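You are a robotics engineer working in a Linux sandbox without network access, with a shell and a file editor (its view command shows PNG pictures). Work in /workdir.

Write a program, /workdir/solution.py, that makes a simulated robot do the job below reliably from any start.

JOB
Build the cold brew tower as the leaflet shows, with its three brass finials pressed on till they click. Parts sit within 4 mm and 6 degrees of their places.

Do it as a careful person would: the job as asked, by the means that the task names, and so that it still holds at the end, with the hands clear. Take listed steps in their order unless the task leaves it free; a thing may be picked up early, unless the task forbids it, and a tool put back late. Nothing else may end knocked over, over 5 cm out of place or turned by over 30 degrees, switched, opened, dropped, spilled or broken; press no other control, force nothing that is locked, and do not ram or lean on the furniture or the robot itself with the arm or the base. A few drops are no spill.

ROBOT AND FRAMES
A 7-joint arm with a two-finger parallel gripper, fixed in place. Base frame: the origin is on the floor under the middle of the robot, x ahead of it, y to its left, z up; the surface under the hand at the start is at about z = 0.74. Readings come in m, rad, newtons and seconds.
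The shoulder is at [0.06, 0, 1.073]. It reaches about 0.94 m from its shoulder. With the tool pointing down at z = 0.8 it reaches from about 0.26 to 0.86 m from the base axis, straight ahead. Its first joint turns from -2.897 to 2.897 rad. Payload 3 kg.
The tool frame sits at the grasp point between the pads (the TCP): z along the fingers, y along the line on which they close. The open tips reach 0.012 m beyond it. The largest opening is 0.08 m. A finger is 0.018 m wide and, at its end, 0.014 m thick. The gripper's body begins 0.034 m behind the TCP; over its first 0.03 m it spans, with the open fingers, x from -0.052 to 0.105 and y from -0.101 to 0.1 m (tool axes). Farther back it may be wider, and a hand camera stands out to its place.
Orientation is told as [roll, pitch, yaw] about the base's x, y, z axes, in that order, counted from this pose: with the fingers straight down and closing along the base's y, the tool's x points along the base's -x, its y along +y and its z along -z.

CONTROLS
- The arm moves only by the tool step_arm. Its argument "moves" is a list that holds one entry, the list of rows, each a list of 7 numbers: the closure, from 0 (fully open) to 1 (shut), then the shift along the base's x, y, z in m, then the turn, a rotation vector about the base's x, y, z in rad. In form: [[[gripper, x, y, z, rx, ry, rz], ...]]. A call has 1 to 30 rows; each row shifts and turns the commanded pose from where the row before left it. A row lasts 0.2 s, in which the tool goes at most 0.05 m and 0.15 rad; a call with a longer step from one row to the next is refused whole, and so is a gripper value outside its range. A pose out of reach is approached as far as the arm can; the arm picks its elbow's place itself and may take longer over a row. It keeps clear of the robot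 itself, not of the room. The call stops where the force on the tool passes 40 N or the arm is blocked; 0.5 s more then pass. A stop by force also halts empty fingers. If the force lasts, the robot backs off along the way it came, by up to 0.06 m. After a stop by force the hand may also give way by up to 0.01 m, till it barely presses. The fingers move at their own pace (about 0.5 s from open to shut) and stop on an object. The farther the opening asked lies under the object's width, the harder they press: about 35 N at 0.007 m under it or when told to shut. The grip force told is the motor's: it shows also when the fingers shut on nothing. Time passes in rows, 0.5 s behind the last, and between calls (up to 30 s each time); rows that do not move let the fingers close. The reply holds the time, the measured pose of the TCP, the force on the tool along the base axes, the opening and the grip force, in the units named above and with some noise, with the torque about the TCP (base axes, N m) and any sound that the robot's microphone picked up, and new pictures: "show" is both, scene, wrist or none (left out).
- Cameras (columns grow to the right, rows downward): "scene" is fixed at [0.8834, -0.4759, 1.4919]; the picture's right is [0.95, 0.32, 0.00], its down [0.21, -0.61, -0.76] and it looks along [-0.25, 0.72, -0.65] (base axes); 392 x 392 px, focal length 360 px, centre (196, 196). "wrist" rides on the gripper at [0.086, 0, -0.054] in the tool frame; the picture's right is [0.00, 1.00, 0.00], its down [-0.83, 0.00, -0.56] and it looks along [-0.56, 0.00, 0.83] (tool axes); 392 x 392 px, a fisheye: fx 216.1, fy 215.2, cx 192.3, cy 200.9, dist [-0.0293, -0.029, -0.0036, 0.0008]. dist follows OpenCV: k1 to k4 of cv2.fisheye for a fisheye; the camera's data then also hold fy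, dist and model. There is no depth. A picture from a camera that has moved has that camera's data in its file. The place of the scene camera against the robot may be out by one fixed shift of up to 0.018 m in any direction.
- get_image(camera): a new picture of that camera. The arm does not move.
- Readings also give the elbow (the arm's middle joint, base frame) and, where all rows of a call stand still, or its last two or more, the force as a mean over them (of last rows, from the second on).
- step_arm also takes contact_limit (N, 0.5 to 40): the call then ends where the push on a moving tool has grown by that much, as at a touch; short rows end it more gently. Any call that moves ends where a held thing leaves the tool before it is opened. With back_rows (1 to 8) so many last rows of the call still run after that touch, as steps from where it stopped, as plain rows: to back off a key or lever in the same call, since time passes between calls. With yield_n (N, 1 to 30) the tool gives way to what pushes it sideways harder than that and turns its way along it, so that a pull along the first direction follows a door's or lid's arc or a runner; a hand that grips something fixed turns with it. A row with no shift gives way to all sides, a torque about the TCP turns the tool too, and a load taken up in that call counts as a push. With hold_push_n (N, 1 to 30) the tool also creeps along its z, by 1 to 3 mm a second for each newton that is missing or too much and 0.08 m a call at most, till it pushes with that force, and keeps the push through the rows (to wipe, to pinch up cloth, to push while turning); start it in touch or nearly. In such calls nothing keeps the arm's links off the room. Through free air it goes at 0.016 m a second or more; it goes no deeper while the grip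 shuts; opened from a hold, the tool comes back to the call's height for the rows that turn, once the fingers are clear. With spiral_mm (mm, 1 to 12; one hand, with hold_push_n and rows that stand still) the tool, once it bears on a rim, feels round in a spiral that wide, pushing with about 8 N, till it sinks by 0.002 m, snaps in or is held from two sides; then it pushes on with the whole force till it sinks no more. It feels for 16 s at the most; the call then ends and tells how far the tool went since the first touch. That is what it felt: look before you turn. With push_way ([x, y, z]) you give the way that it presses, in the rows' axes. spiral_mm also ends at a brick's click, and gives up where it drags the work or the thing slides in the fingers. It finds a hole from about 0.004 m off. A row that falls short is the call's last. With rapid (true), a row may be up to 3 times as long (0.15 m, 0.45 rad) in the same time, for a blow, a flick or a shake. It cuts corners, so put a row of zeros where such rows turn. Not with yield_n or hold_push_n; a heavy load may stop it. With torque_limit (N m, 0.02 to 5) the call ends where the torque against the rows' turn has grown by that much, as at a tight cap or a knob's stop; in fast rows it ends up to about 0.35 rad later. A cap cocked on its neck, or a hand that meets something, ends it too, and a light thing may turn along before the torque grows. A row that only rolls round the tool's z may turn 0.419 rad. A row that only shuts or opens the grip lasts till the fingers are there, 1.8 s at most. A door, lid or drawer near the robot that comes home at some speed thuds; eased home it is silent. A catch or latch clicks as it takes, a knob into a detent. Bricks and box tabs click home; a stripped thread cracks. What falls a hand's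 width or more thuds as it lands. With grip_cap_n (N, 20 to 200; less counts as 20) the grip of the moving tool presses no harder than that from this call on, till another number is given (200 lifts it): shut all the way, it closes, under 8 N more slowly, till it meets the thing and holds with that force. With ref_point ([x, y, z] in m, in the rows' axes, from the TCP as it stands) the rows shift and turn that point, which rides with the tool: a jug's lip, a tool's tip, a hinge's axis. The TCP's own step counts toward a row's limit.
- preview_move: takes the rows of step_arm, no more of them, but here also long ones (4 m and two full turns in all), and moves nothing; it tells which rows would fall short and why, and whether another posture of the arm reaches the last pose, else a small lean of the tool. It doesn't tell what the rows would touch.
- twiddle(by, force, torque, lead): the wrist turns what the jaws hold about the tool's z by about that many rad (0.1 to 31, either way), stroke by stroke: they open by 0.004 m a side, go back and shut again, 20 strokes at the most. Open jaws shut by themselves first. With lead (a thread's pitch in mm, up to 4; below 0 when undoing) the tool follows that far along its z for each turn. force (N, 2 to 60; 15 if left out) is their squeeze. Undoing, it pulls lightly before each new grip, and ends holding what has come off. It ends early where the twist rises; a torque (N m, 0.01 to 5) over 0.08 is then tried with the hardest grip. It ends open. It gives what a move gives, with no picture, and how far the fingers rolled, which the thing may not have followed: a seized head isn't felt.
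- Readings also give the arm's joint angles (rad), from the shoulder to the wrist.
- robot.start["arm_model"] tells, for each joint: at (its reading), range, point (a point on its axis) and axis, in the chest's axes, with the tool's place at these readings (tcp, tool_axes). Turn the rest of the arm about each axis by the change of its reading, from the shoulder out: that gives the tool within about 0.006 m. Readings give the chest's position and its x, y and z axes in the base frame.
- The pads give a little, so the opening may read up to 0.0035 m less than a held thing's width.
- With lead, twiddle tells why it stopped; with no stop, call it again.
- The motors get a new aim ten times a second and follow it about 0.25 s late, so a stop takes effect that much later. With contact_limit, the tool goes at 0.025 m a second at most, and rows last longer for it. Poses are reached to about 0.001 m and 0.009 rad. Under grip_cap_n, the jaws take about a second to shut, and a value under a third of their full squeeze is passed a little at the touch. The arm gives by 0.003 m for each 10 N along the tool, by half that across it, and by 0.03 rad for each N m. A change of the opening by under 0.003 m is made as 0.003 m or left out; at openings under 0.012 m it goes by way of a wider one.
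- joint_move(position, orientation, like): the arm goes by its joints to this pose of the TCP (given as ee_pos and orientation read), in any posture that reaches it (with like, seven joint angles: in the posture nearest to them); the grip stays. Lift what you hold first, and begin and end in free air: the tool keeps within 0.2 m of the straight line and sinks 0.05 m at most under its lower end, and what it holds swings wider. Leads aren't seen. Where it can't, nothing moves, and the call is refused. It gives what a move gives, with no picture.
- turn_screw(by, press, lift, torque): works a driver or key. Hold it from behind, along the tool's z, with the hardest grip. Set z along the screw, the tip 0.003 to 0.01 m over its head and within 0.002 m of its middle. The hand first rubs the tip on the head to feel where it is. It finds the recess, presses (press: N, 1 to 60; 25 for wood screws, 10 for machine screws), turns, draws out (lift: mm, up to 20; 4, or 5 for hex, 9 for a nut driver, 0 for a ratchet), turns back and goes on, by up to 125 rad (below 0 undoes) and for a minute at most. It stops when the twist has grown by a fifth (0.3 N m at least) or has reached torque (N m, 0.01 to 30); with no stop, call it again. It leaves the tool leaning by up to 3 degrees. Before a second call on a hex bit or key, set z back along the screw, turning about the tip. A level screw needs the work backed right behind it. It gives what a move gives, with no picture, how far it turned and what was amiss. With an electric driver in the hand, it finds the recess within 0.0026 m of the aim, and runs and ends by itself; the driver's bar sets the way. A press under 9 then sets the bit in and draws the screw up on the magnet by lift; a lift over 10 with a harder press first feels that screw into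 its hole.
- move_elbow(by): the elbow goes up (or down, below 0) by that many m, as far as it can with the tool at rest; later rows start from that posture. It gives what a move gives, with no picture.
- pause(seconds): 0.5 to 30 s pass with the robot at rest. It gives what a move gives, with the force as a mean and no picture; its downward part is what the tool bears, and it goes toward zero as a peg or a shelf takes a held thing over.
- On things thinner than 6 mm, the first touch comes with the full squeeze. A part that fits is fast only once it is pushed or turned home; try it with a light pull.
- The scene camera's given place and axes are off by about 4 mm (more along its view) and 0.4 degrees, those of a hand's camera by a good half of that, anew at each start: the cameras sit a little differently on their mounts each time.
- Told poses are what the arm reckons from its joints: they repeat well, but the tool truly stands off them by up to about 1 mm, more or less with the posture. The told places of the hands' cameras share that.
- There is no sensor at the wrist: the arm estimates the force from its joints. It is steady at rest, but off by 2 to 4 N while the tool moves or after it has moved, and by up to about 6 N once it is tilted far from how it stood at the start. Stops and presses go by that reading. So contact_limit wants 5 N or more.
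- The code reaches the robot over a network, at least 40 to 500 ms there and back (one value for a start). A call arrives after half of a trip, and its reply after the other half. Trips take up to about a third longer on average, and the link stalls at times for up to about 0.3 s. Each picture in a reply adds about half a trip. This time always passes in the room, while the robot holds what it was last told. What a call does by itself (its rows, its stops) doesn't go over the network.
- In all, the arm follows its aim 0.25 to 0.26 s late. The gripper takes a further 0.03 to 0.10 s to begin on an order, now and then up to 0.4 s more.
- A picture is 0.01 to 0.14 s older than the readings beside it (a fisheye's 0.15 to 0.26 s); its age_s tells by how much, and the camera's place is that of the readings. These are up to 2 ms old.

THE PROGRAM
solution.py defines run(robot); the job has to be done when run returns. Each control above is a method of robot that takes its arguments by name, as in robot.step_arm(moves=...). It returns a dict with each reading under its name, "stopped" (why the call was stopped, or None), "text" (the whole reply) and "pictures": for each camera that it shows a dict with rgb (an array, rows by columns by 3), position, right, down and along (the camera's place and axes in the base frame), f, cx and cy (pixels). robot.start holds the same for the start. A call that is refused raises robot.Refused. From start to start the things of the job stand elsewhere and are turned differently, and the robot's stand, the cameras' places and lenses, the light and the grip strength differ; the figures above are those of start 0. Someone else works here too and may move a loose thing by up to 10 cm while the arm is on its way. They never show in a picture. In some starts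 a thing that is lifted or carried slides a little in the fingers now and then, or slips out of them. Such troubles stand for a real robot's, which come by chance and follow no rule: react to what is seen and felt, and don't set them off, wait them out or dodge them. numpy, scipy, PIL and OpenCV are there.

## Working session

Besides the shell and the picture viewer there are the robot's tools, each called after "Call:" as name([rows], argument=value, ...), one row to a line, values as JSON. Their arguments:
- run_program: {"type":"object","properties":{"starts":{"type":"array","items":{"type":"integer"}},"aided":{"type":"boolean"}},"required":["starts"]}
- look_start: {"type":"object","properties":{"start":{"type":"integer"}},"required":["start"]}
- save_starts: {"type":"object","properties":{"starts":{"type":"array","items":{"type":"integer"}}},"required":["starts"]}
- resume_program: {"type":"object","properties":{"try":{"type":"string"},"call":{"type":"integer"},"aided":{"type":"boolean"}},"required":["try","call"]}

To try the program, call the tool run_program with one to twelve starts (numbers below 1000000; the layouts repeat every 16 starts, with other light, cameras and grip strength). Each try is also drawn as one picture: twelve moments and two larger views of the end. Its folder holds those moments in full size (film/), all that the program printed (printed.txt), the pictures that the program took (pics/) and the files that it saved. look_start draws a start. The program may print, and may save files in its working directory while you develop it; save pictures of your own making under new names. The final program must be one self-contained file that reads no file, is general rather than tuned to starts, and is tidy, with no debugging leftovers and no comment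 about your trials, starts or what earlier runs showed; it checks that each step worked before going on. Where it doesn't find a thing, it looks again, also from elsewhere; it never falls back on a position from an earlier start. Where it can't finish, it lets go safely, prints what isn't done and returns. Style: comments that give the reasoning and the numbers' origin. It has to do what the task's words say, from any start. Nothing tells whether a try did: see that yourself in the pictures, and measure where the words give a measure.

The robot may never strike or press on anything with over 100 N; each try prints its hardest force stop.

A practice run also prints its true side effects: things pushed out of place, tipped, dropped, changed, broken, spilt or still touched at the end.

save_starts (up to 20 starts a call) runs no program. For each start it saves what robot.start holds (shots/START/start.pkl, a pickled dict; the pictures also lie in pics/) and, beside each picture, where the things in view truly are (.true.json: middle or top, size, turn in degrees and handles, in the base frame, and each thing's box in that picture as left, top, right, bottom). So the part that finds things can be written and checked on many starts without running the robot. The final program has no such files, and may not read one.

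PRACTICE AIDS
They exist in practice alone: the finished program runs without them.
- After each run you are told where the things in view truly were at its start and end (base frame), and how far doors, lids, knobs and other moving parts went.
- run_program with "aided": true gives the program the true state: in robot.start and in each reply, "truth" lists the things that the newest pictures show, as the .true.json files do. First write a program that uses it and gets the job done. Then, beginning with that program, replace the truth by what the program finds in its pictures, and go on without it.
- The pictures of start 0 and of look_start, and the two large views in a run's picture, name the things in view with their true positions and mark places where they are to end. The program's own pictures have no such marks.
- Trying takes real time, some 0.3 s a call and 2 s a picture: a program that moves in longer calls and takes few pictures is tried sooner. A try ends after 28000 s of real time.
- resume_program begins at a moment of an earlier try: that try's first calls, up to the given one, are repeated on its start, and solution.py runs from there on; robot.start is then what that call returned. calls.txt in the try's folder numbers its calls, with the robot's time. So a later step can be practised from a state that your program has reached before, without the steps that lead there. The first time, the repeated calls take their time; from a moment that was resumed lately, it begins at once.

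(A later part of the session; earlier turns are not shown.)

```bash
cd /workdir && cat src/f_plan.py src/g_bench.py
```

```text
# --------------------------------------------------------------------------
# The leaflet, and which part to take how.
# --------------------------------------------------------------------------

@dataclass
class Step:
    """One part to be set down.  Its gates are the heights of its foot over the
    seat at which it has to be lined up before it goes lower."""
    name: str
    kind: str
    hosts: tuple           # names of the parts that it sits on
    spot: tuple            # where its foot goes, in a host's frame
    gates: tuple
    caged: bool = False    # the hand has to reach down between the walnut posts
    guide: str = None      # a part to aim by where the host itself shows badly
    threads: str = None    # a rod that goes through its hole at the first gate
    place: Part = None     # the seat, if that is not on the tower

    def seat(self, tower):
        if self.place:
            return self.place
        points = np.array([tower[name].point(self.spot) for name in self.hosts])
        middle, yaw = points.mean(0), tower["base"].yaw
        if len(points) == 3:
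            yaw += np.mean(wrap(np.arctan2(*(points - middle)[:, 1::-1].T) - yaw, THIRDS[1]))
        return Part(self.kind, middle, turn(yaw), built=True)


def setting_down(place):
    """The step that stands a part on the table, or back into the rack."""
    return Step(f"{place.kind}, set aside", place.kind, (), (), (0.02 * place.racked,), place=place)


def leaflet_steps():
    """The leaflet's pictures 2 to 13.  Heights follow from the parts' sizes; the
    first gate of a caged part is where the hand's body passes the pins."""
    walnut, beech = (tuple(f"{wood} post {n}" for n in (1, 2, 3)) for wood in ("walnut", "beech"))
    return [*(Step(name, "walnut post", ("base",), (*way[:2] * PITCH, 0.010), (0.016,))
              for name, way in zip(walnut, heading(THIRDS))),
            Step("coaster", "coaster", ("base",), (0, 0, 0.022), (0.097, 0.004), caged=True),
            Step("carafe", "carafe", ("coaster",), (0, 0, 0.012), (0.041, 0.004), caged=True),
            Step("white lid", "white lid", ("carafe",), (0, 0, 0.066), (0.018, 0.006), caged=True),
            Step("lower shelf", "shelf", walnut, (0, 0, 0.136), (0.026,)),
            Step("grounds glass", "grounds glass", ("lower shelf",), (0, 0, -0.008), (0.020,)),
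            Step("filter", "filter", ("grounds glass",), (0, 0, 0.005), (0.051, 0.017)),
            Step("red lid", "red lid", ("grounds glass",), (0, 0, 0.050), (0.035, 0.006), threads="filter"),
            *(Step(name, "beech post", (under,), (0, 0, 0.148), (0.014,), guide="lower shelf")
              for name, under in zip(beech, walnut)),
            Step("upper shelf", "shelf", beech, (0, 0, 0.100), (0.022,)),
            *(Step(f"finial {n}", "finial", (under,), (0, 0, 0.112), (0.010,), guide="upper shelf")
              for n, under in enumerate(beech, 1)),
            Step("water glass", "water glass", ("upper shelf",), (0, 0, -0.008), (0.020,)),
            Step("needle", "needle", ("water glass",), (0, 0, 0.005), (0.070, 0.015)),
            Step("blue lid", "blue lid", ("water glass",), (0, 0, 0.069), (0.041, 0.006), threads="needle")]


PITCHES = np.radians([0, 10, -10, 18, -18, 26, -26, 34, -34, 42, -42])
STEEP = np.radians(22)    # with more tilt than this the camera sees the seat badly
HOVER = 0.012             # a part is looked at this far over each gate


def loose(kind, parts):
    return [part for part in parts if part.kind == kind and not part.built]


def without(parts, *some):
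    return [part for part in parts if part not in some]


def lift_for(part):
    """From the grip up to where the fingertips are over the part, and a part
    from the rack is out of its hole."""
    return max(part.shape.height - part.shape.tips + 0.012, 0.034 * part.racked)


class Planner:
    def __init__(self, room, steps):
        self.room, self.steps = room, steps

    def best_pose(self, grip, part, cylinders, rise, near=0.0):
        """The tool's pose on the part with the most room, and its merit."""
        balls, best = hand_balls(grip.opening), (-np.inf, None)
        poses = [grip.pose(part.at, yaw) for yaw in grip.yaws(part)]
        for pose in sorted(poses, key=lambda pose: abs(pose.twist - near)):
            cost = 0.0004 * abs(pose.twist - near)
            if AMPLE - cost <= best[0]:
                break
            room = self.room.shaft(pose, rise, balls, cylinders)
            if room >= TIGHT and min(room, AMPLE) - cost > best[0]:
                best = min(room, AMPLE) - cost, pose
        return best

    def seat_pose(self, grip, step, seat, cylinders, near=0.0):
        if step.caged:
            # The hand fits only with its camera in a gap and its back to a post,
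            # turned by 0.03 in favour of its thicker end.
            poses = [grip.pose(seat.at, yaw) for yaw in seat.yaw + THIRDS + 0.03]
            return AMPLE, min((pose for pose in poses if pose.possible()), key=lambda pose: abs(pose.twist - 0.3))
        # The fingertips are meant to come close over what the part sits on.
        merit, pose = self.best_pose(grip, replace(seat, at=seat.at + 0.008 * UP), cylinders, step.gates[0] + HOVER, near)
        return merit, pose and pose.moved(-0.008 * UP)

    def plan(self, candidates, parts, step=None, seat=None, margin=0.0):
        """The best part, grip and pose to take one of the candidates with, such
        that the same grip also serves at the seat.  None if there is none."""
        best = (-np.inf, None)
        for part in candidates:
            cylinders = cylinders_of(without(parts, part)) + [0, 0, margin, 0, margin]
            if step and step.caged:
                grips = [Grip(part.kind, 0.0, behind=0.003)]
            else:
                grips = [Grip(part.kind, pitch, arm) for pitch in PITCHES
                         for arm in ((0, np.pi) if part.kind == "shelf" else (0,))]
            for grip in grips:
                # Upright grips hold best, and a shelf is best held under the camera.
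                cost = 0.008 * abs(grip.pitch) + 0.001 * grip.arm
                if AMPLE - cost <= best[0]:
                    continue
                merit, pose = self.best_pose(grip, part, cylinders, lift_for(part))
                if pose and step:
                    merit = min(merit, self.seat_pose(grip, step, seat, cylinders)[0])
                if merit - cost > best[0]:
                    best = merit - cost, (part, grip, pose)
        return best[1]

    def foreseen(self, tower):
        """The tower as it will stand in the end."""
        tower = dict(tower)
        for step in self.steps:
            if step.name not in tower:
                tower[step.name] = step.seat(tower)
        return tower

    def parking_place(self, part, grip, parts, tower):
        """A spot within easy reach where the part can be set down with this grip
        and taken again upright when the tower stands."""
        cells = self.room.cells[::10, ::10].reshape(-1, 3)
        now = cylinders_of(without(parts, part))
        later = np.vstack([now, cylinders_of(self.foreseen(tower).values())])
        gaps = (np.hypot(*(cells[:, None, :2] - later[:, :2]).T) - later[:, 2:3]).min(0)
        size = np.abs(np.array(part.shape.solid)[:, :3]).sum(1).max()
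        room = np.min([gaps, self.room.from_edge(cells) - 0.02, self.room.from_leaflet(cells)], 0) - size
        reach = np.hypot(*(cells - SHOULDER)[:, :2].T)
        merit = np.minimum(room, 0.07) - 0.03 * np.hypot(*(cells - part.at)[:, :2].T)
        usable = np.flatnonzero((room > 0.015) & (reach > 0.38) & (reach < 0.74))
        for index in usable[np.argsort(-merit[usable])][:150]:
            for yaw in (np.arange(4) * np.pi / 6 if part.kind == "shelf" else (0.0,)):
                spot = standing(part.kind, cells[index], yaw)
                if (self.best_pose(replace(grip, pitch=0.0), spot, later, 0.06)[0] > 0.008
                        and self.best_pose(grip, spot, now, 0.04)[0] > 0.008):
                    return spot
        raise Trouble(f"no free spot for the {part.kind}")

    def in_the_way(self, parts, tower, parked):
        """A loose part that should be moved now: one that could not be taken at
        its turn, because it is too far for an upright grip, behind the tower or
        hemmed in; or else the neighbour that hems it in."""
        seats, then = self.foreseen(tower), list(parts)
        for step in self.steps:
            if step.name in tower:
                continue
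            candidates = loose(step.kind, then)
            plan = self.plan(candidates, then, step, seats[step.name], margin=0.002)
            movable = [part for part in then if part.kind in LOOSE_KINDS and not part.built and part not in parked]
            if plan and abs(plan[1].pitch) > STEEP and plan[0] in movable and self.plan([plan[0]], parts):
                return plan[0]
            if plan is None:
                for part in (part for part in candidates if part in movable):
                    if self.plan([part], parts):
                        return part
                for part in sorted(movable, key=lambda part: apart(part.at, candidates[0].at))[:5]:
                    if part not in candidates and self.plan([part], parts) and self.plan(candidates, without(then, part)):
                        return part
            then = without(then, plan[0] if plan else candidates[0]) + [seats[step.name]]
        return None


# --------------------------------------------------------------------------
# Moving about the table and keeping track of what stands on it.
# --------------------------------------------------------------------------

FOUND = 0.55    # map score from which a find is believed
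SEEN = 0.3      # share of an outline that must lie on edges


class Bench:
    def __init__(self, robot):
        self.arm = Arm(robot)
        self.start = robot.start
        self.mount = np.zeros(7)
        self.room = None
        self.parts = []       # all that stands on the table or in the tower
        self.tower = {}       # name -> part, for what is built
        self.held = None      # the part in the hand, in tool axes
        self.lost = None      # a part that has fallen and is yet to be found
        self.changed = True   # loose parts have moved since the last planning

    def besides(self, *parts):
        """All that could hide the given parts."""
        return without(self.parts, *parts) + ([self.held_part()] if self.held else [])

    def balls(self):
        return hand_balls(max(self.arm.opening, FULL_OPENING * (1 - self.arm.closure)), self.held)

    def held_part(self):
        return in_room(self.held, self.arm.tcp, self.arm.axes)

    def attempt(self, poses, **options):
        """A move that may be stopped; returns why.  Losing the part is trouble."""
        why = self.arm.move(poses, **options)
        if self.held and (self.arm.opening < 0.6 * self.held.shape.width or "left the tool" in (why or "")):
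            self.lost = standing(self.held.kind, self.held_part().at)
            self.parts.append(self.lost)
            self.held = None
            raise Trouble(f"the {self.lost.kind} slipped out of the fingers")
        return why

    def go(self, poses, **options):
        why = self.attempt(poses, **options)
        if why:
            raise Trouble(why)

    def travel(self, goal, **options):
        """Go to a free pose round whatever is in the way."""
        legs = self.room.route(self.arm.pose, goal, self.balls(), cylinders_of(self.parts))
        # A repeated pose makes a still row, which keeps the arm from cutting the corner.
        self.go([pose for leg in legs for pose in leg + leg[-1:]] or [goal], **options)

    def view(self):
        return View(self.arm.reply, "wrist", self.mount)

    def look(self, pose=None):
        """A wrist picture; it is up to 0.26 s old, so the arm rests first."""
        if pose is None:
            self.go([], rest=1, show="wrist")
        else:
            self.travel(pose, rest=2, show="wrist")
        return self.view()

    def outlook(self, pose, over, lowest):
        """A free pose like the given one, but higher and with the camera as
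        nearly over the point as may be: from above, an error in height does not
        turn into one in position."""
        balls, cylinders = self.balls(), cylinders_of(self.parts)
        camera = pose.tcp + pose.axes @ [CAMERA_AHEAD, 0, -0.054]
        options = [(share, lift) for share in (1, 0.7, 0.4, 0) for lift in np.arange(0, 0.2, 0.015)]
        for share, lift in sorted(options, key=lambda option: option[1] - 0.12 * option[0]):
            shift = share * (over - camera) * [1, 1, 0] if over is not None else 0
            found = pose.at_height(lowest + lift).moved(shift)
            if found.possible() and self.room.clearance(found, balls, cylinders) > 0.01:
                return found
        return pose.at_height(lowest + 0.1).within_reach()

    # ---- the survey ----

    def scan(self, stops):
        """Pictures from 0.25 over the table, which is above all loose parts."""
        views = []
        for r, azimuth, twist in stops:
            pose = facing(heading(azimuth) * r + [*SHOULDER[:2], TABLE + 0.25], twist)
            self.go(sweep(self.arm.pose, pose), rest=2, show="wrist")
            views.append(self.view())
        return views

    def survey(self):
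        """Find the base, calibrate the camera on it and map everything else."""
        views = [View(self.start, camera, self.mount) for camera in ("scene", "wrist")]
        base, score = TableMap(views, SHOULDER, 0.9).find("base", [])
        if score < FOUND:
            views = self.scan((0.55, azimuth, 0) for azimuth in np.arange(1.8, -1.9, -0.6))
            base, score = TableMap(views, SHOULDER, 0.9).find("base", [])
        if score < FOUND:
            raise Trouble("the base is nowhere to be seen")
        fan = polar(base.at)[1] + np.linspace(0.75, -0.75, 5)
        views = self.scan([(0.42, azimuth, 0) for azimuth in fan] + [(0.66, azimuth, 0) for azimuth in fan[::-1]]
                          + [(0.70, azimuth, np.pi) for azimuth in fan])

        base, _ = TableMap(views, base.at, 0.2).find("base", [])
        middle = base.point([[0, 0, 0.026]])
        near = [view for view in views if apart(view.eye, base.at) < 0.27 and view.shows(view.project(middle))[0]]
        self.mount, base, support = calibrate(near, self.base_in(near, base, []), [], self.mount, 1.0)
        DEV.note("calibrated", self.mount * 1e3, base.at, base.yaw, support)  #dev
        if support < SEEN:
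            raise Trouble("the base's outline does not fit the pictures")
        for view in views:
            view.remount(self.mount)
        self.tower["base"] = base = replace(base, built=True)
        self.map_table(views, base)

    @staticmethod
    def base_in(views, base, others):
        """The base's exact place and the turn of its holes, from a rough place."""
        nearest = min(views, key=lambda view: apart(view.eye, base.at))
        found, _ = measure([nearest], base, others, (0.01, 0.01, 0.005, 0, 0, 1),
                           [(0, span(0.012, 0.002)), (1, span(0.012, 0.002)), (5, span(np.pi / 3, 0.035))])
        return standing("base", found.at, found.yaw)

    def refine_mount(self):
        """Views of the base from four sides and two heights pin the camera's
        mount down at working distance."""
        base, views = self.tower["base"], []
        stops = [(np.pi, 0.2), (np.pi, 0.09), (np.pi / 2, 0.09), (0, 0.09), (-np.pi / 2, 0.09), (0, 0.2)]
        for _ in range(3 * len(stops)):
            twist, height = stops[len(views)]
            pose = facing(base.at, twist)
            views.append(self.look(self.outlook(pose.moved(0.05 * heading(pose.yaw)), None, TABLE + height)))
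            if not self.locate(replace(base), views[-1], self.besides(base)):
                self.find_again(base)
                views = []
            if len(views) == len(stops):
                self.mount, found, support = calibrate(views, base, self.besides(base), self.mount, 0.5)
                DEV.note("calibrated", self.mount * 1e3, found.at, found.yaw, support)  #dev
                base.at, base.axes = found.at, found.axes
                return
        raise Trouble("the base did not stay where it was seen")

    def map_table(self, views, base):
        table = TableMap(views, base.at, 0.6)
        leaflet, score = table.find("leaflet", [])
        self.room = Room(table, leaflet if score > 0.4 else None)
        self.parts = [base]
        for kind in ["rack"] + LOOSE_KINDS:
            part, score = table.find(kind, self.parts)
            DEV.note("found", kind, part.at, round(score, 2))  #dev
            self.parts.append(part)
            if kind == "rack":
                self.parts += self.rack_contents(part, views)

    def rack_contents(self, rack, views):
        """The rack's outline fits either way round; its posts tell which."""
        views = sorted(views, key=lambda view: apart(view.eye, rack.at))[:4]
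        found, _ = measure(views, rack, [], (0.005, 0.005, 0, 0, 0, 0.05),
                           [(0, span(0.008, 0.002)), (1, span(0.008, 0.002)), (5, span(0.08, 0.02))])
        rack.at, rack.axes = found.at, found.axes
        best = (-1, [])
        for flip in (1, -1):
            posts = [standing(kind, rack.point(np.multiply(spot, (flip, flip, 1))), z=TABLE + spot[2])
                     for kind, spot in RACK_PLACES]
            support = np.mean([measure(views, post, [rack], (0.001, 0.001, 0, 0, 0, 0))[1] for post in posts])
            DEV.note("rack", flip, support)  #dev
            best = max(best, (support, posts), key=lambda b: b[0])
        return best[1]

    # ---- keeping track ----

    @staticmethod
    def locate(part, view, others, tag="locate"):
        """Measure a standing part in a close view; False if it is not there."""
        search = [(0, span(0.007, 0.001)), (1, span(0.007, 0.001))]
        spread = [0.004, 0.004, 0.0006, 0, 0, 0]
        if part.kind in ("shelf", "base"):
            search, spread[5] = search + [(5, span(0.06, 0.03))], 0.05
        found, support = measure([view], part, others, spread, search)
        DEV.fit(tag, view, part, found, support, others)  #dev
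        if support >= SEEN:
            part.at, part.axes = np.r_[found.at[:2], part.at[2]], found.axes
        return support >= SEEN

    def check_neighbours(self, part, view):
        """Make sure that the loose parts round this one are still where they were,
        as the hand is about to pass close by them.  True if they are."""
        for other in without(self.parts, part):
            if other.kind in LOOSE_KINDS and not other.built and apart(other.at, part.at) < 0.2 \
                    and in_sight(view, other, self.besides(other)) > 0.45 \
                    and not self.locate(replace(other), view, self.besides(other), "beside"):
                before = other.at
                self.find_again(other)
                if apart(before, other.at) > 0.005:
                    return False
        return True

    def find_again(self, part):
        """Someone has moved the part, or the base or rack that it stands in: look
        down on the neighbourhood, from up to three sides."""
        if part.built:
            group = list(self.tower.values())
        elif part.racked:
            group = loose("rack", self.parts) + [other for other in self.parts if other.racked]
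        else:
            group = [part]
        carrier, others, views = replace(group[0]), without(self.parts, *group), []
        lowest = max(cylinders_of(group)[:, 4].max() + 0.06, TABLE + 0.18) + (self.held.shape.tips if self.held else 0)
        for twist in (self.arm.pose.twist, 0.0, np.pi):
            views.append(self.look(self.outlook(facing(carrier.at, twist).within_reach(), carrier.at, lowest)))
            found, score = TableMap(views, carrier.at, 0.2).find(carrier.kind, others)
            DEV.note("again", carrier.kind, found.at, score)  #dev
            if score >= FOUND:
                break
        else:
            raise Trouble(f"the {carrier.kind} is not near where it was")
        if carrier.kind == "base":
            found = self.base_in(views, replace(found, axes=carrier.axes), others)
        period = {"base": THIRDS[1], "shelf": THIRDS[1], "rack": np.pi}.get(carrier.kind)
        found.axes = turn(carrier.yaw + (wrap(found.yaw - carrier.yaw, period) if period else 0.0))
        carry_along(group, carrier, found)
        self.changed |= apart(carrier.at, found.at) > 0.01


def carry_along(group, before, after):
    """Move the parts of a group over the table as one of them has moved."""
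    rotation, origin, goal = turn(after.yaw - before.yaw), before.at, np.r_[after.at[:2], before.at[2]]
    for member in group:
        member.at, member.axes = goal + rotation @ (member.at - origin), rotation @ member.axes
```

```bash
cd /workdir && cat src/h_job.py dev/devlog.py dev/build.py dev/fits.py
```

```text
# --------------------------------------------------------------------------
# Taking parts and seating them.
# --------------------------------------------------------------------------

SEATED = 0.0018    # depths are felt to 0.6 mm, and the shallowest seat is 4 mm deep
# Where to try again after landing on a rim: most seats leave 0.5 to 1 mm of play.
PECKS = [np.zeros(3)] * 2 + [r * heading(angle) for r in (0.0009, 0.0018) for angle in np.array([0, 3, 1, 4, 2, 5]) * np.pi / 3]
CHAMFERED = ("walnut post", "beech post", "shelf", "finial", "needle")    # these find their way under a push


class Builder(Bench):
    def __init__(self, robot):
        super().__init__(robot)
        self.steps = leaflet_steps()
        self.planner = None
        self.parked = []          # loose parts that have been moved to a better spot
        self.grip = None          # how the held part was taken,
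        self.origin = None        # where it stood,
        self.first_seen = None    # and how it looked in the hand then

    # ---- taking ----

    def take(self, candidates, step=None):
        """Look at one of the candidates, grip it and lift it."""
        for _ in range(5):
            plan = self.planner.plan(candidates, self.parts, step, step and step.seat(self.tower))
            if plan is None:
                self.changed = True
                raise Trouble(f"no room for a grip on the {candidates[0].kind}")
            part, grip, pose = plan
            DEV.note("plan", part.kind, "r %.2f twist %.2f pitch %.2f" % (polar(part.at)[0], pose.twist, grip.pitch))  #dev
            before, rise = replace(part), lift_for(part)
            self.arm.closure = 1 - grip.opening / FULL_OPENING
            slender = part.shape.height > 0.1    # its sides are seen best from the slant
            view = self.look(self.outlook(pose, None if slender else part.at, pose.tcp[2] + rise))
            if not self.locate(part, view, self.besides(part)):
                self.find_again(part)
            elif apart(before.at, part.at) < 0.005 and self.check_neighbours(part, view):
                break
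        else:
            raise Trouble(f"the {part.kind} was never where it was looked for")
        pose = grip.pose(part.at, pose.yaw + wrap(part.yaw - before.yaw))
        above = pose.moved(rise * UP)
        self.travel(above)
        why = self.attempt([pose], step=0.005, contact_limit=TOUCH)
        if why is None:
            self.servo(np.zeros(3), pose.tcp, 0.001)
        if why or np.linalg.norm(self.arm.tcp - pose.tcp) > 0.002:
            self.go([above], step=0.01)
            raise Trouble(f"the fingers did not get down round the {part.kind}")
        self.arm.jaws(0.0, show="wrist")
        DEV.note("gripped", part.kind, self.arm.opening, self.arm.reply["finger_force"])  #dev
        if abs(self.arm.opening - part.shape.width + 0.0008) > 0.0025:    # the pads give by 0.8 mm
            opening = self.arm.opening
            self.arm.jaws(grip.opening)
            self.go([above], step=0.01)
            raise Trouble(f"the jaws closed to {opening:.4f} on the {part.kind}")
        self.parts.remove(part)
        self.grip, self.origin = grip, part
        self.held = in_tool(part, self.arm.tcp, self.arm.axes)
        self.first_seen, _ = self.in_hand(self.view(), self.held, (0.001, 0.001, 0.0007, 0, 0.005, 0), "ref")
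        self.held.at[1] = self.first_seen.at[1] = 0.0    # once it is free, the jaws centre it
        self.go([above], step=0.006)

    def in_hand(self, view, held, spread, tag, search=()):
        """The held part as a picture shows it, in tool axes."""
        tcp, axes, level = self.arm.tcp, self.arm.axes, turn(self.arm.pose.yaw)
        found, support = measure([view], in_room(held, tcp, axes), self.parts, spread, search, level, tcp)
        if tag: DEV.fit(tag, view, in_room(held, tcp, axes), found, support, self.parts, level)  #dev
        return in_tool(found, tcp, axes), support

    def check_hand(self, view, tag):
        """Follow the part if it has slid or swung between the pads.  Against a
        dark ground a free fit wanders, so it has to beat the old pose clearly."""
        _, unmoved = self.in_hand(view, self.first_seen, (0.0004, 0.0004, 0.0004, 0, 0.003, 0), None)
        now, support = self.in_hand(view, self.first_seen, (0.001, 0.0005, 0.005, 0, 0.1, 0), tag,
                                    [(0, span(0.001, 0.001)), (2, span(0.008, 0.001) - 0.004), (4, span(0.4, 0.02))])
        if support > max(unmoved + 0.15, SEEN):
            DEV.note("SLID", (now.at - self.first_seen.at) * 1e3, unmoved)  #dev
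            self.held = replace(now, at=self.held.at + now.at - self.first_seen.at,
                                axes=now.axes @ self.first_seen.axes.T @ self.held.axes)
            self.first_seen = now

    # ---- seating ----

    def servo(self, point, goal, within=0.00035):
        """Bring a point of the tool over the goal, by the readings.  The joints
        stick through steps under 1 mm, so a small step backs off first."""
        for _ in range(6):
            miss = (goal - self.arm.tcp - self.arm.axes @ point) * [1, 1, 0]
            size = np.linalg.norm(miss)
            DEV.trace(size)  #dev
            if size < within:
                break
            pose = self.arm.pose
            self.go([pose.moved(miss)] if size > 0.0012 else [pose.moved(-0.0015 * miss / size)] * 2 + [pose.moved(0.6 * miss)])

    def pose_for(self, step, yaw, height):
        """The tool's pose that holds the part upright, so high over its seat."""
        seat, axis = step.seat(self.tower), FINGERS_DOWN @ self.held.axes[:, 2]
        pose = Pose(np.zeros(3), yaw, -np.arctan2(axis[0], axis[2]))
        if step.caged:    # between the posts the hand can neither tilt nor shift
            if abs(pose.pitch) > 0.09 or abs(self.held.at[0] - self.grip.behind) > 0.003:
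                raise Trouble(f"the {step.kind} hangs askew in the fingers")
            pose.pitch = 0.0
        if step.kind == "shelf":
            pose.yaw += wrap(seat.yaw - in_room(self.held, pose.tcp, pose.axes).yaw, THIRDS[1])
        return pose.moved(seat.at + height * UP - pose.axes @ self.held.at)

    def over_seat(self, step):
        return self.held_part().at[2] - step.seat(self.tower).at[2]

    def check_seat(self, step, view):
        """Measure what the part is to sit on.  False if the tower has been moved."""
        seen = []
        for name in (step.guide,) if step.guide else step.hosts:
            host = self.tower[name]
            others = self.besides(host)
            if in_sight(view, host, others) > 0.1:
                found, support = measure([view], host, others, (0.002, 0.002, 0.0007, 0, 0, 0.02 * (host.kind in ("base", "shelf"))),
                                         [(0, span(0.003, 0.001)), (1, span(0.003, 0.001))])
                DEV.fit("hover", view, host, found, support, others, turn(self.arm.pose.yaw))  #dev
                seen.append(support)
                if support >= SEEN:
                    carry_along(self.tower.values() if step.guide else [host], replace(host), found)
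        return max(seen, default=1) > SEEN / 2

    def rod_top(self, step, view):
        """Where the rod ends that the lid has to be threaded on; it may lean."""
        rod = self.tower[step.threads]
        found, support = measure([view], rod, self.besides(rod), (0.0005, 0.0005, 0.0007, 0.03, 0.03, 0),
                                 [(3, span(0.05, 0.01)), (4, span(0.05, 0.01))])
        DEV.fit("rod", view, rod, found, support, self.besides(rod), turn(self.arm.pose.yaw))  #dev
        return (found if support >= SEEN else rod).point([0, 0, rod.shape.height])

    def push(self, force, rows):
        self.attempt([], rest=rows, hold_push_n=force, push_way=[0, 0, -1])

    def pass_gate(self, step, yaw, number):
        """From over one gate, down to over the next one or onto the seat."""
        gate, last = step.gates[number], number + 1 == len(step.gates)
        floor = 0.0 if last else min(step.gates[number + 1] + HOVER, gate - 0.004)
        for peck in PECKS:
            view = self.look()
            self.check_hand(view, "hand")
            if not self.check_seat(step, view):
                raise Trouble(f"the place for the {step.kind} is not as it was")
            goal = self.rod_top(step, view) if step.threads and number == 0 else step.seat(self.tower).at
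            shift = (goal - step.seat(self.tower).at) * [1, 1, 0] + peck @ turn(yaw).T
            self.go([self.pose_for(step, yaw, gate + 0.003).moved(shift)], step=0.003, contact_limit=TOUCH)
            if gate:
                self.servo(self.held.at, step.seat(self.tower).at + shift, 0.00035 if last else 0.0007)
            DEV.note("miss", (self.held_part().at - step.seat(self.tower).at - shift) * 1e3)  #dev
            # Slowly through the gate, so that a landing on a rim stays light; the
            # last move aims 3 mm too deep, so that it ends on the seat by touch.
            lined_up, height = self.arm.pose, self.over_seat(step)
            end = floor - 0.003 * last
            slow = [lined_up.moved((z - height) * UP) for z in np.arange(height - 0.0012, max(gate - 0.004, end), -0.0012)]
            why = self.attempt(slow + [lined_up.moved((end - height) * UP)], step=0.002 if last else 0.005, contact_limit=TOUCH)
            DEV.note("down", (why or "")[:18], (self.held_part().at - step.seat(self.tower).at) * 1e3, self.arm.reply["ft_force"])  #dev
            if why is None and not last:
                return
            if self.over_seat(step) > floor + SEATED and last and (step.kind in CHAMFERED or self.over_seat(step) < gate - 0.003):
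                self.push(10, 8)
                DEV.note("pushed", (self.held_part().at - step.seat(self.tower).at) * 1e3, self.arm.reply["ft_force"])  #dev
            self.check_hand(self.look(), "touch")
            # A finial rests on its catch until it is pressed.
            if last and self.over_seat(step) < (0.006 if step.kind == "finial" else SEATED):
                return
            self.rise(self.pose_for(step, yaw, gate + HOVER))
        raise Trouble(f"the {step.kind} does not go in")

    def rise(self, pose):
        """Straight up to the pose's height.  After a push, the first try only
        takes the load off, as the commanded pose lies deep."""
        for _ in range(3):
            if self.arm.tcp[2] < pose.tcp[2] - 0.002:
                self.go([replace(pose, tcp=self.arm.pose.at_height(pose.tcp[2]).tcp)], step=0.006)

    def put(self, step):
        """Set the held part on its seat, let go and look at it."""
        _, pose = self.planner.seat_pose(self.grip, step, step.seat(self.tower), cylinders_of(self.parts),
                                         self.arm.pose.twist if step.place else 0.0)
        if pose is None:
            raise Trouble(f"no room for the hand at the {step.kind}'s place")
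        self.travel(self.pose_for(step, pose.yaw, step.gates[0] + HOVER))
        for number in range(len(step.gates)):
            self.pass_gate(step, pose.yaw, number)
        if step.kind == "finial" and not step.place:
            self.push(28, 10)
            DEV.note("pressed", (self.held_part().at - step.seat(self.tower).at) * 1e3, self.arm.reply["ft_force"], self.arm.clicks)  #dev
            self.check_hand(self.look(), "pushed")
        part = step.seat(self.tower)
        part = replace(part, at=np.r_[self.held_part().at[:2], part.at[2]])
        clear = self.pose_for(step, pose.yaw, max(part.shape.height - part.shape.tips + 0.025, step.caged * (step.gates[0] + HOVER)))
        self.held = None
        self.parts.append(part)
        self.arm.jaws(self.grip.opening)
        self.rise(clear)
        self.check_placed(part, self.look())
        self.arm.straighten()
        return part

    def check_placed(self, part, view):
        """The part must stand as it was let go; if not, it counts as loose again."""
        others, level, spin = self.besides(part), turn(self.arm.pose.yaw), 0.02 * (part.kind == "shelf")
        seated, support = measure([view], part, others, (0.001, 0.001, 0.0007, 0.002, 0.002, spin),
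                                  [(0, span(0.002, 0.001)), (1, span(0.002, 0.001))], level)
        DEV.fit("placed", view, part, seated, support, others, level)  #dev
        free, better = measure([view], part, others, (0.001, 0.001, 0.004, 0.08, 0.08, spin),
                               [(2, span(0.004, 0.001) + 0.003), (3, span(0.12, 0.03)), (4, span(0.12, 0.03))], level)
        DEV.fit("free", view, part, free, better, others, level)  #dev
        if better > support + 0.15 and (free.at[2] > part.at[2] + 0.002 or free.lean > 0.05):
            part.at, part.axes, part.built = free.at, free.axes, False
            raise Trouble(f"the {part.kind} does not sit flat")
        if support < SEEN / 2:
            part.built, self.lost = False, part
            raise Trouble(f"the {part.kind} is not where it was let go")
        part.at, part.axes = np.r_[seated.at[:2], part.at[2]], turn(seated.yaw)

    # ---- the whole job ----

    def make_room(self):
        while self.changed and (part := self.planner.in_the_way(self.parts, self.tower, self.parked)):
            DEV.note("=== park", part.kind)  #dev
            self.take([part])
            self.parked.append(self.put(setting_down(self.planner.parking_place(part, self.grip, self.parts, self.tower))))
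        self.changed = False

    def do(self, step):
        if self.held:
            self.put(setting_down(self.origin))
        if self.lost:
            self.find_again(self.lost)
            self.lost = None
        self.make_room()
        candidates = loose(step.kind, self.parts)
        # A post that stands free on the table goes first: it could be knocked over.
        self.take([part for part in candidates if not part.racked] or candidates, step)
        self.tower[step.name] = self.put(step)

    def build(self):
        if not DEV.restore(self):  #dev
          self.survey(); self.refine_mount()  #dev
        #final self.survey()
        #final self.refine_mount()
        self.planner = Planner(self.room, self.steps)
        for step in self.steps:
            if step.name in self.tower: continue  #dev
            if DEV.checkpoint(self, step.name): return  #dev
            for _ in range(4):
                try:
                    self.do(step)
                    break
                except Trouble as trouble:
                    print(f"{step.name}: {trouble}")
            else:
                raise Trouble(f"the {step.name} is not in place")
        self.travel(facing(heading(polar(self.arm.tcp)[1]) * 0.38 + [*SHOULDER[:2], 1.15], 0.0))


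def run(robot):
    robot = DEV.wrap(robot)  #dev
    builder = Builder(robot)
    try:
        builder.build()
    except Trouble as trouble:
        print("Not finished:", trouble)
    finally:  #dev
        DEV.save(builder)  #dev


class Dev:
    def __init__(self):
        self.log, self.clock, self.calls, self.states, self.sizes = [], 0, 0, {}, []
        np.set_printoptions(suppress=True, precision=3, linewidth=200)

    def note(self, *words):
        if self.sizes:
            words, self.sizes = words + ("servo", *self.sizes), []
        print("%5.0f" % self.clock, *[np.round(w, 4) if isinstance(w, float) else w for w in words])

    def call(self, arm, rows, guard):
        r = arm.reply
        self.clock = r["clock"]
        self.reply = {k: v for k, v in r.items() if k not in ("pictures", "truth")}
        self.log.append(("call", self.reply, guard, np.sum(rows, 0)))
        known = {"stopped", "text", "clock", "ee_pos", "orientation", "ft_force", "mean force", "wrist_torque", "opening",
                 "finger_force", "joint angles", "elbow", "pictures", "truth", "chest position", "chest axes",
                 "joints allow a turn about the tool's z of"}
        extra = {k: v for k, v in r.items() if k not in known and not k.startswith('stopped')}
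        if extra or (r["stopped"] and "contact_limit" not in guard):
            self.note("  !!", r["stopped"], extra, np.round(r["joint angles"], 2))

    def fit(self, tag, view, before, after, support, others, frame=np.eye(3)):
        pack = lambda p: (p.kind, p.at.copy(), p.axes.copy())
        self.log.append(("fit", tag, np.array(view.picture["position"]), self.reply, pack(before), pack(after), support,
                         [pack(o) for o in others]))
        rot = Rotation.from_matrix(after.axes @ before.axes.T).as_rotvec() @ frame
        self.note("  %-6s %-13s sup %.2f d" % (tag, after.kind, support), np.round((after.at - before.at) @ frame * 1e3, 1), np.round(rot * 1e3))

    def trace(self, size):
        self.sizes.append(round(size * 1e3, 1))

    def wrap(self, robot):
        dev = self
        self.__init__()

        class Counting:
            def __getattr__(_, name):
                thing = getattr(robot, name)
                if not callable(thing):
                    return thing

                def call(**k):
                    reply = thing(**k)
                    dev.calls += 1
                    return reply
                return call
        return Counting()

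    def checkpoint(self, b, name):
        import pickle
        pack = lambda p: (p.kind, p.at.copy(), p.axes.copy(), p.built)
        index = lambda p: [i for i, q in enumerate(b.parts) if q is p][0]
        self.states[name] = dict(calls=self.calls, mount=b.mount, parts=[pack(p) for p in b.parts],
                                 tower={k: index(p) for k, p in b.tower.items()}, parked=[index(p) for p in b.parked if p in b.parts],
                                 arm=(b.arm.closure, b.arm.aim_tcp, b.arm.aim_axes))
        self.states["room"] = (b.room.cells[0, 0], b.room.inland.astype(np.float16), b.room.leaflet and pack(b.room.leaflet))
        pickle.dump(self.states, open("states.pkl", "wb"))
        self.note("=== %s (call %d)" % (name, self.calls))
        return name == STOP_AT

    def restore(self, b):
        import pickle
        if not RESUME:
            return False
        self.states = pickle.load(open("/workdir/runs/%s/states.pkl" % RESUME[0], "rb"))
        s = self.states[RESUME[1]]
        self.calls, b.mount, b.parts = s["calls"], s["mount"], [Part(*p) for p in s["parts"]]
        b.tower, b.parked = {k: b.parts[i] for k, i in s["tower"].items()}, [b.parts[i] for i in s["parked"]]
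        b.arm.closure, b.arm.aim_tcp, b.arm.aim_axes = s["arm"]; b.changed = len(b.tower) == 1
        corner, inland, leaflet = self.states["room"]
        b.room = Room.__new__(Room)
        x, y = np.meshgrid(*[np.arange(len(inland)) * CELL] * 2)
        b.room.cells, b.room.inland, b.room.leaflet = np.stack([x, y, 0 * x], -1) + corner, inland.astype(np.float32), leaflet and Part(*leaflet)
        return True

    def save(self, builder):
        import pickle
        pickle.dump((builder.mount, self.log), open("log.pkl", "wb"))


DEV = Dev()
"""build.py [final] | [resume RUN "step name"] [stop "step name"]"""
import glob,sys,re,pickle
a=sys.argv
src=''.join(open(f).read() for f in sorted(glob.glob('/workdir/src/*.py')))
if 'final' in a:
    src=''.join(l.replace('#final ','') for l in src.splitlines(True) if not l.rstrip().endswith('#dev'))
    assert 'DEV' not in src
else:
    res=tuple(a[a.index('resume')+1:][:2]) if 'resume' in a else None
    src+=open('/workdir/dev/devlog.py').read()+'RESUME, STOP_AT = %r, %r\n'%(res,a[a.index('stop')+1] if 'stop' in a else None)
    if res: print('resume try',res[0],'call',pickle.load(open('/workdir/runs/%s/states.pkl'%res[0],'rb'))[res[1]]['calls'])
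open('/workdir/solution.py','w').write(src); compile(src,'solution.py','exec'); print(len(src.splitlines()),'lines')
"""python3 dev/fits.py RUN [kind-substr] [tag,tag] [box] -> /tmp/f.png ; green = before, yellow = after"""
from ld import *
def loadlog(d):
    mount,log=pickle.load(open(d+'/log.pkl','rb'))
    files=sorted(glob.glob(d+'/pics/*wrist.json')); pos=np.array([json.load(open(f))['position'] for f in files])
    return mount,log,files,pos
def fits(d,kind='',tags=None):
    mount,log,files,pos=loadlog(d); out=[]
    for e in log:
        if e[0]!='fit' or kind not in e[4][0] or (tags and e[1] not in tags): continue
        i=np.argmin(np.linalg.norm(pos-e[2],axis=1)); f=files[i].replace('.json','.png')
        rep=loadreply(f,e[3]['opening'])
        v=View(rep,'wrist',mount); out.append(dict(tag=e[1],file=f,view=v,reply=e[3],before=Part(*e[4]),after=Part(*e[5]),sup=e[6],others=[Part(*o) for o in e[7]]))
    return out
if __name__=='__main__':
    a=sys.argv+['']*6; F=fits(a[1],a[2],a[3].split(',') if a[3] else None); box=int(a[4] or 200); ims=[]
    if a[5]: F=F[slice(*[int(x) if x else None for x in a[5].split(':')])]
    for f in F:
        g=min(2.5,200/np.percentile(f['view'].rgb,98))
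        im=overlay(f['view'],[f['before'],f['after']],f['others'],scale=max(1,round(480/box)),box=box,gain=g)
        cv2.putText(im,'%s %s %s %.2f'%(f['file'][-13:-10],f['tag'],f['after'].kind,f['sup']),(3,14),0,.5,(0,0,255),1); ims.append(im)
    mont(ims,'/tmp/f.png',min(len(ims),3)); print(len(ims))
```

View /workdir/runs/020_start24/film.png

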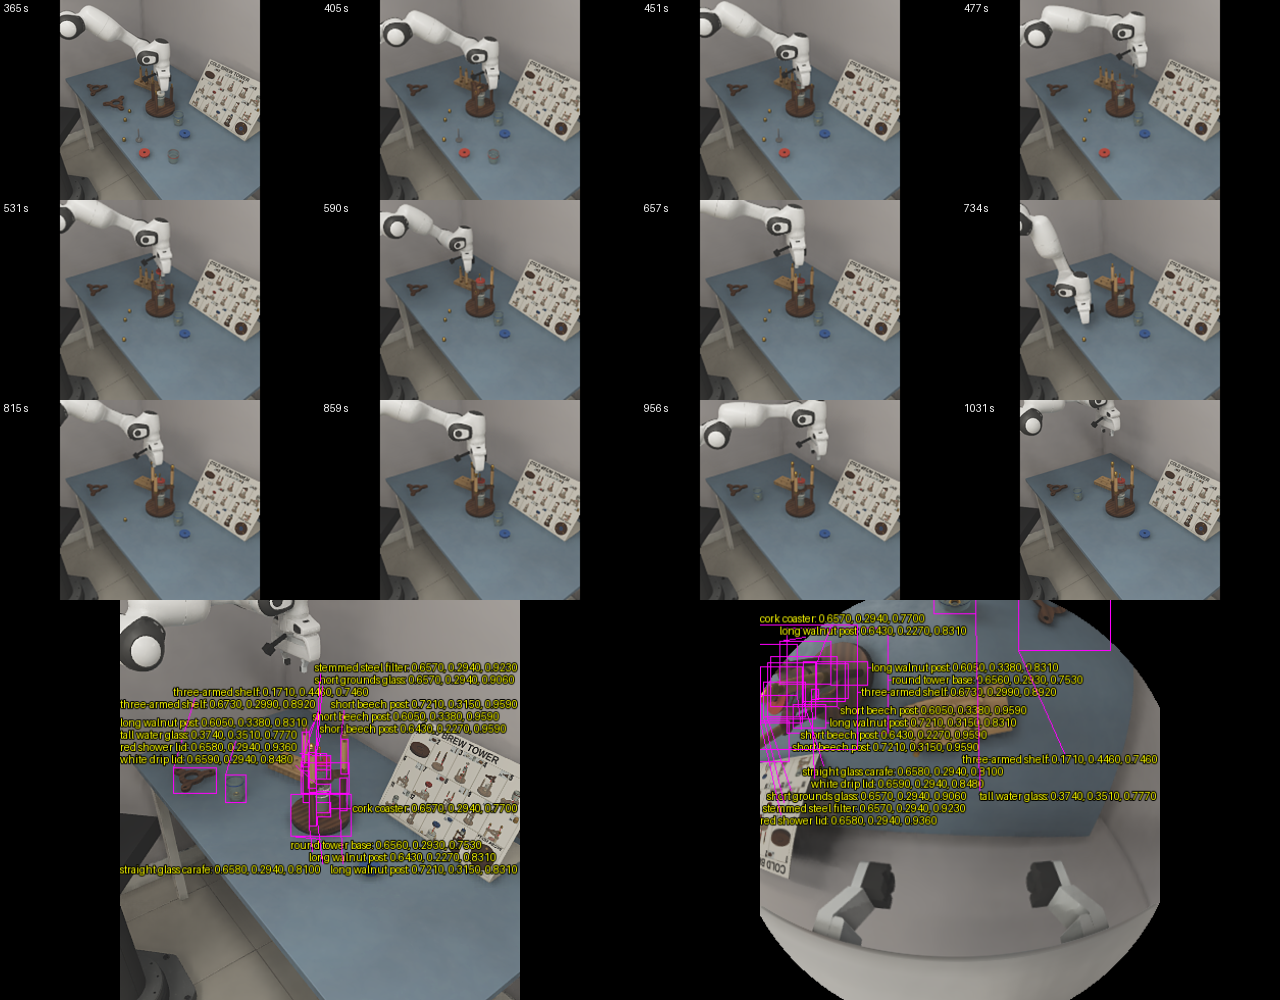

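```bash
cd /workdir && sed -n 280,330p runs/020_start24/calls.txt | cut -c1-220; echo; grep -n "===" runs/019_start24/printed.txt; sed -n 295,335p runs/019_start24/calls.txt | cut -c1-200
```

```text
280 630.0 s step_arm
281 632.7 s step_arm
282 639.5 s step_arm
283 641.3 s step_arm
284 644.2 s step_arm
285 645.3 s step_arm
286 647.0 s step_arm
287 648.2 s step_arm
288 650.9 s step_arm
289 651.9 s step_arm
290 653.8 s step_arm
291 656.9 s step_arm
292 657.9 s step_arm
293 661.5 s step_arm
294 668.3 s step_arm
295 671.5 s step_arm
296 673.6 s step_arm
297 675.3 s step_arm
298 676.5 s step_arm
299 677.9 s step_arm
300 679.0 s step_arm
301 680.5 s step_arm
302 687.2 s step_arm
303 689.8 s step_arm
304 690.9 s step_arm
305 692.4 s step_arm
306 693.6 s step_arm
307 694.9 s step_arm
308 696.1 s step_arm
309 699.9 s step_arm
310 701.0 s step_arm
311 702.5 s step_arm
312 704.3 s step_arm
313 705.3 s step_arm
314 711.9 s step_arm
315 714.1 s step_arm
316 716.1 s step_arm
317 717.5 s step_arm
318 719.5 s step_arm
319 726.0 s step_arm
320 726.8 s step_arm
321 733.5 s step_arm
322 734.4 s step_arm
323 735.9 s step_arm
324 737.3 s step_arm
325 738.1 s step_arm
326 739.6 s step_arm
327 741.9 s step_arm
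328 742.7 s step_arm
329 747.1 s step_arm
330 749.4 s step_arm

1:    0 === lower shelf (call 156)
19:  409 === grounds glass (call 178)
34:  454 === filter (call 200)
51:  498 === red lid (call 219)
68:  548 === beech post 1 (call 241)
83:  582 === beech post 2 (call 257)
98:  618 === beech post 3 (call 274)
113:  658 === upper shelf (call 292)
132:  706 === finial 1 (call 313)
295 671.9 s step_arm
296 674.1 s step_arm
297 675.7 s step_arm
298 676.9 s step_arm
299 678.4 s step_arm
300 679.4 s step_arm
301 680.9 s step_arm
302 687.6 s step_arm
303 690.3 s step_arm
304 691.3 s step_arm
305 692.9 s step_arm
306 694.1 s step_arm
307 695.3 s step_arm
308 696.5 s step_arm
309 700.4 s step_arm
310 701.4 s step_arm
311 703.3 s step_arm
312 705.1 s step_arm
313 706.2 s step_arm
314 712.7 s step_arm
315 715.2 s step_arm
316 717.2 s step_arm
317 718.5 s step_arm
318 719.7 s step_arm
319 720.9 s step_arm
320 722.4 s step_arm
321 723.4 s step_arm
322 725.3 s step_arm
323 732.0 s step_arm
324 733.0 s step_arm
325 735.2 s step_arm
326 736.2 s step_arm
327 737.9 s step_arm
328 739.1 s step_arm
329 740.4 s step_arm
330 741.6 s step_arm
331 742.8 s step_arm
332 744.7 s step_arm
333 745.8 s step_arm
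334 748.5 s step_arm
335 749.5 s step_arm
```

```bash
cd /workdir && sed -n '/upper shelf/,$p' runs/019_start24/printed.txt | head -60; ls runs/ ; tail -5 runs/019_start24/calls.txt | cut -c1-200
```

```text
  658 === upper shelf (call 292)
  662   aim    beech post    sup 0.74 d [-1.2  0.1  0. ] [0. 0. 0.]
  662   aim    beech post    sup 0.81 d [-1.1  0.9  0.1] [0. 0. 0.]
  662   aim    beech post    sup 0.87 d [-0.8  0.2 -0.1] [0. 0. 0.]
  662 plan shelf r 0.46 twist -0.62 pitch 0.00
  672   locate shelf         sup 0.55 d [-2.  -1.4  0.6] [ 0.  0. -0.]
  679 gripped shelf 0.0294 29.7 servo 0.7 0.2
  679 held at [52.773 -0.367 14.656]
  679   ref    shelf         sup 0.51 d [ 0.2 -0.4  0.5] [ 0.  1. -0.]
  681 seat twist -0.12 [ 1.16  0.45  0.05  2.37 -0.05  0.32  0.66]
  691   hover  beech post    sup 0.00 d [-3.8 -1.9  0. ] [0. 0. 0.]
  691   hover  beech post    sup 0.87 d [0.1 0.1 0. ] [0. 0. 0.]
  691   hover  beech post    sup 0.91 d [ 0.5  0.5 -0. ] [0. 0. 0.]
  691   hand   shelf         sup 0.58 d [ 1.3  0.4 -5.6] [ -0. -87.  -0.]
  691 SLID [-1.273  0.387  5.571]
  696 miss [ 0.317  0.007 26.338] lean 0.0038 servo 0.4 0.9 0.4 0.3
  700 down upper shelf  [ 0.533 -0.342 -0.057] [-1.6, -1.1, 7.3]
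  701   touch  shelf         sup 0.53 d [-0.4  0.6  0.1] [ 0. -1.  0.]
  706   placed shelf         sup 0.64 d [ 0.6 -0.4  0.4] [-2. -8. -1.]
  706 === finial 1 (call 313)
  706 plan finial r 0.44 twist 0.00 pitch 0.00
  713   locate finial        sup 0.82 d [0.1 1.6 0.1] [0. 0. 0.]
  723 gripped finial 0.0181 30.4 servo 0.5 0.6 0.6 0.2
  723 held at [ 0.179 -0.098 14.499]
  723   ref    finial        sup 0.51 d [1.  0.1 0.1] [-0. -0.  0.]
  725 seat twist 0.00 [ 0.55  0.33 -0.16  2.56  0.21  0.26 -0.15]
  733   hand0  finial        sup 0.91 d [ 0.6 -0.1 -0.1] [-0. -5. -0.]
  733   aim    beech post    sup 0.43 d [2.7 0.6 0. ] [0. 0. 0.]
  736   hover  beech post    sup 0.54 d [1.4 0.  0. ] [0. 0. 0.]
  736   hand   finial        sup 0.90 d [0.4 0.2 0.2] [-0. -6. -0.]
  743 miss [ 0.23  -0.247 14.6  ] lean 0.0032 servo 0.4 0.4 0.5 0.8 0.3
  745 down finial 1 stopped in row 6: the force on [ 0.097 -0.046 10.1  ] [-0.4, -1.7, 0.9]
  746   touch  finial        sup 0.52 d [ 0.2 -0.1  0. ] [ 0. -1. -0.]
  748 pushed [ 1.46   0.678 -0.899] [-0.6, -1.5, 27.2]
  750   pushed finial        sup 0.00 d [0. 0. 0.] [0. 0. 0.]
finial 1: the arm fell short
  754 plan finial r 0.48 twist 0.00 pitch 0.00
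  761   locate finial        sup 0.57 d [-0.1  0.3 -0.1] [0. 0. 0.]
  768 gripped finial 0.0187 29.8 servo 0.2
  768 held at [-0.126 -0.106 14.9  ]
  768   ref    finial        sup 0.55 d [1.3 0.3 0.1] [-0. -0. -0.]
  770 seat twist 0.00 [ 0.66  0.39 -0.13  2.44  0.16  0.33 -0.12]
  776   hand0  finial        sup 0.89 d [ 0.6 -0.2  0.2] [ 0. -4.  0.]
  776   aim    beech post    sup 0.00 d [-4.  -1.4  0. ] [0. 0. 0.]
  778 again base [0.566 0.369 0.74 ] 0.40938386
  780 again base [0.566 0.369 0.74 ] 0.40951094
  788 again base [0.568 0.369 0.74 ] 0.4056518
finial 1: the base is not near where it was
Not finished: the base is not near where it was
002_start4
003_start4
004_start4
005_start4
006_start14
007_start0
007_start11
007_start2
008_start14
009_start16
009_start17
009_start19
009_start21
009_start22
009_start23
009_start24
009_start25
009_start26
009_start27
009_start28
009_start29
010_start4
011_start24
012_start24
013_start24
014_start24
015_start24
016_start24
017_start24
018_start24
019_start24
020_start24
344 776.4 s step_arm
345 778.5 s step_arm
346 779.8 s step_arm
347 786.5 s step_arm
348 788.2 s step_arm
```

```bash
cd /workdir && ls runs/020_start24/pics | head -20; ls runs/020_start24/pics | wc -l; ls runs/019_start24/pics | wc -l; ls runs/019_start24/pics | tail -50 | tr '\n' ' '; cat dev/mont.py
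```

```text
361_wrist.json
361_wrist.png
362_wrist.json
362_wrist.png
365_wrist.json
365_wrist.png
368_wrist.json
368_wrist.png
371_wrist.json
371_wrist.png
374_wrist.json
374_wrist.png
377_wrist.json
377_wrist.png
378_wrist.json
378_wrist.png
381_wrist.json
381_wrist.png
384_wrist.json
384_wrist.png
122
126
317_wrist.json 317_wrist.png 318_wrist.json 318_wrist.png 324_wrist.json 324_wrist.png 327_wrist.json 327_wrist.png 329_wrist.json 329_wrist.png 333_wrist.json 333_wrist.png 337_wrist.json 337_wrist.png 338_wrist.json 338_wrist.png 340_wrist.json 340_wrist.png 345_wrist.json 345_wrist.png 349_wrist.json 349_wrist.png 356_wrist.json 356_wrist.png 359_wrist.json 359_wrist.png 360_wrist.json 360_wrist.png 367_wrist.json 367_wrist.png 371_wrist.json 371_wrist.png 373_wrist.json 373_wrist.png 380_wrist.json 380_wrist.png 382_wrist.json 382_wrist.png 385_wrist.json 385_wrist.png 389_wrist.json 389_wrist.png 391_wrist.json 391_wrist.png 393_wrist.json 393_wrist.png 394_wrist.json 394_wrist.png 396_wrist.json 396_wrist.png import sys,cv2,numpy as np
def mont(files,out,cols=4,scale=1.0):
    ims=[]
    for f in files:
        im=cv2.imread(f) if isinstance(f,str) else f
        im=cv2.resize(im,None,fx=scale,fy=scale,interpolation=cv2.INTER_CUBIC)
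        if isinstance(f,str): cv2.putText(im,f.split('/')[-1],(3,14),0,0.5,(0,255,255),1)
        ims.append(im)
    h=max(i.shape[0] for i in ims); w=max(i.shape[1] for i in ims)
    ims=[np.pad(i,((0,h-i.shape[0]),(0,w-i.shape[1]),(0,0))) for i in ims]
    while len(ims)%cols: ims.append(np.zeros_like(ims[0]))
    cv2.imwrite(out,np.vstack([np.hstack(ims[i:i+cols]) for i in range(0,len(ims),cols)]))
if __name__=='__main__':
    mont(sys.argv[4:],sys.argv[1],int(sys.argv[2]),float(sys.argv[3]))
```

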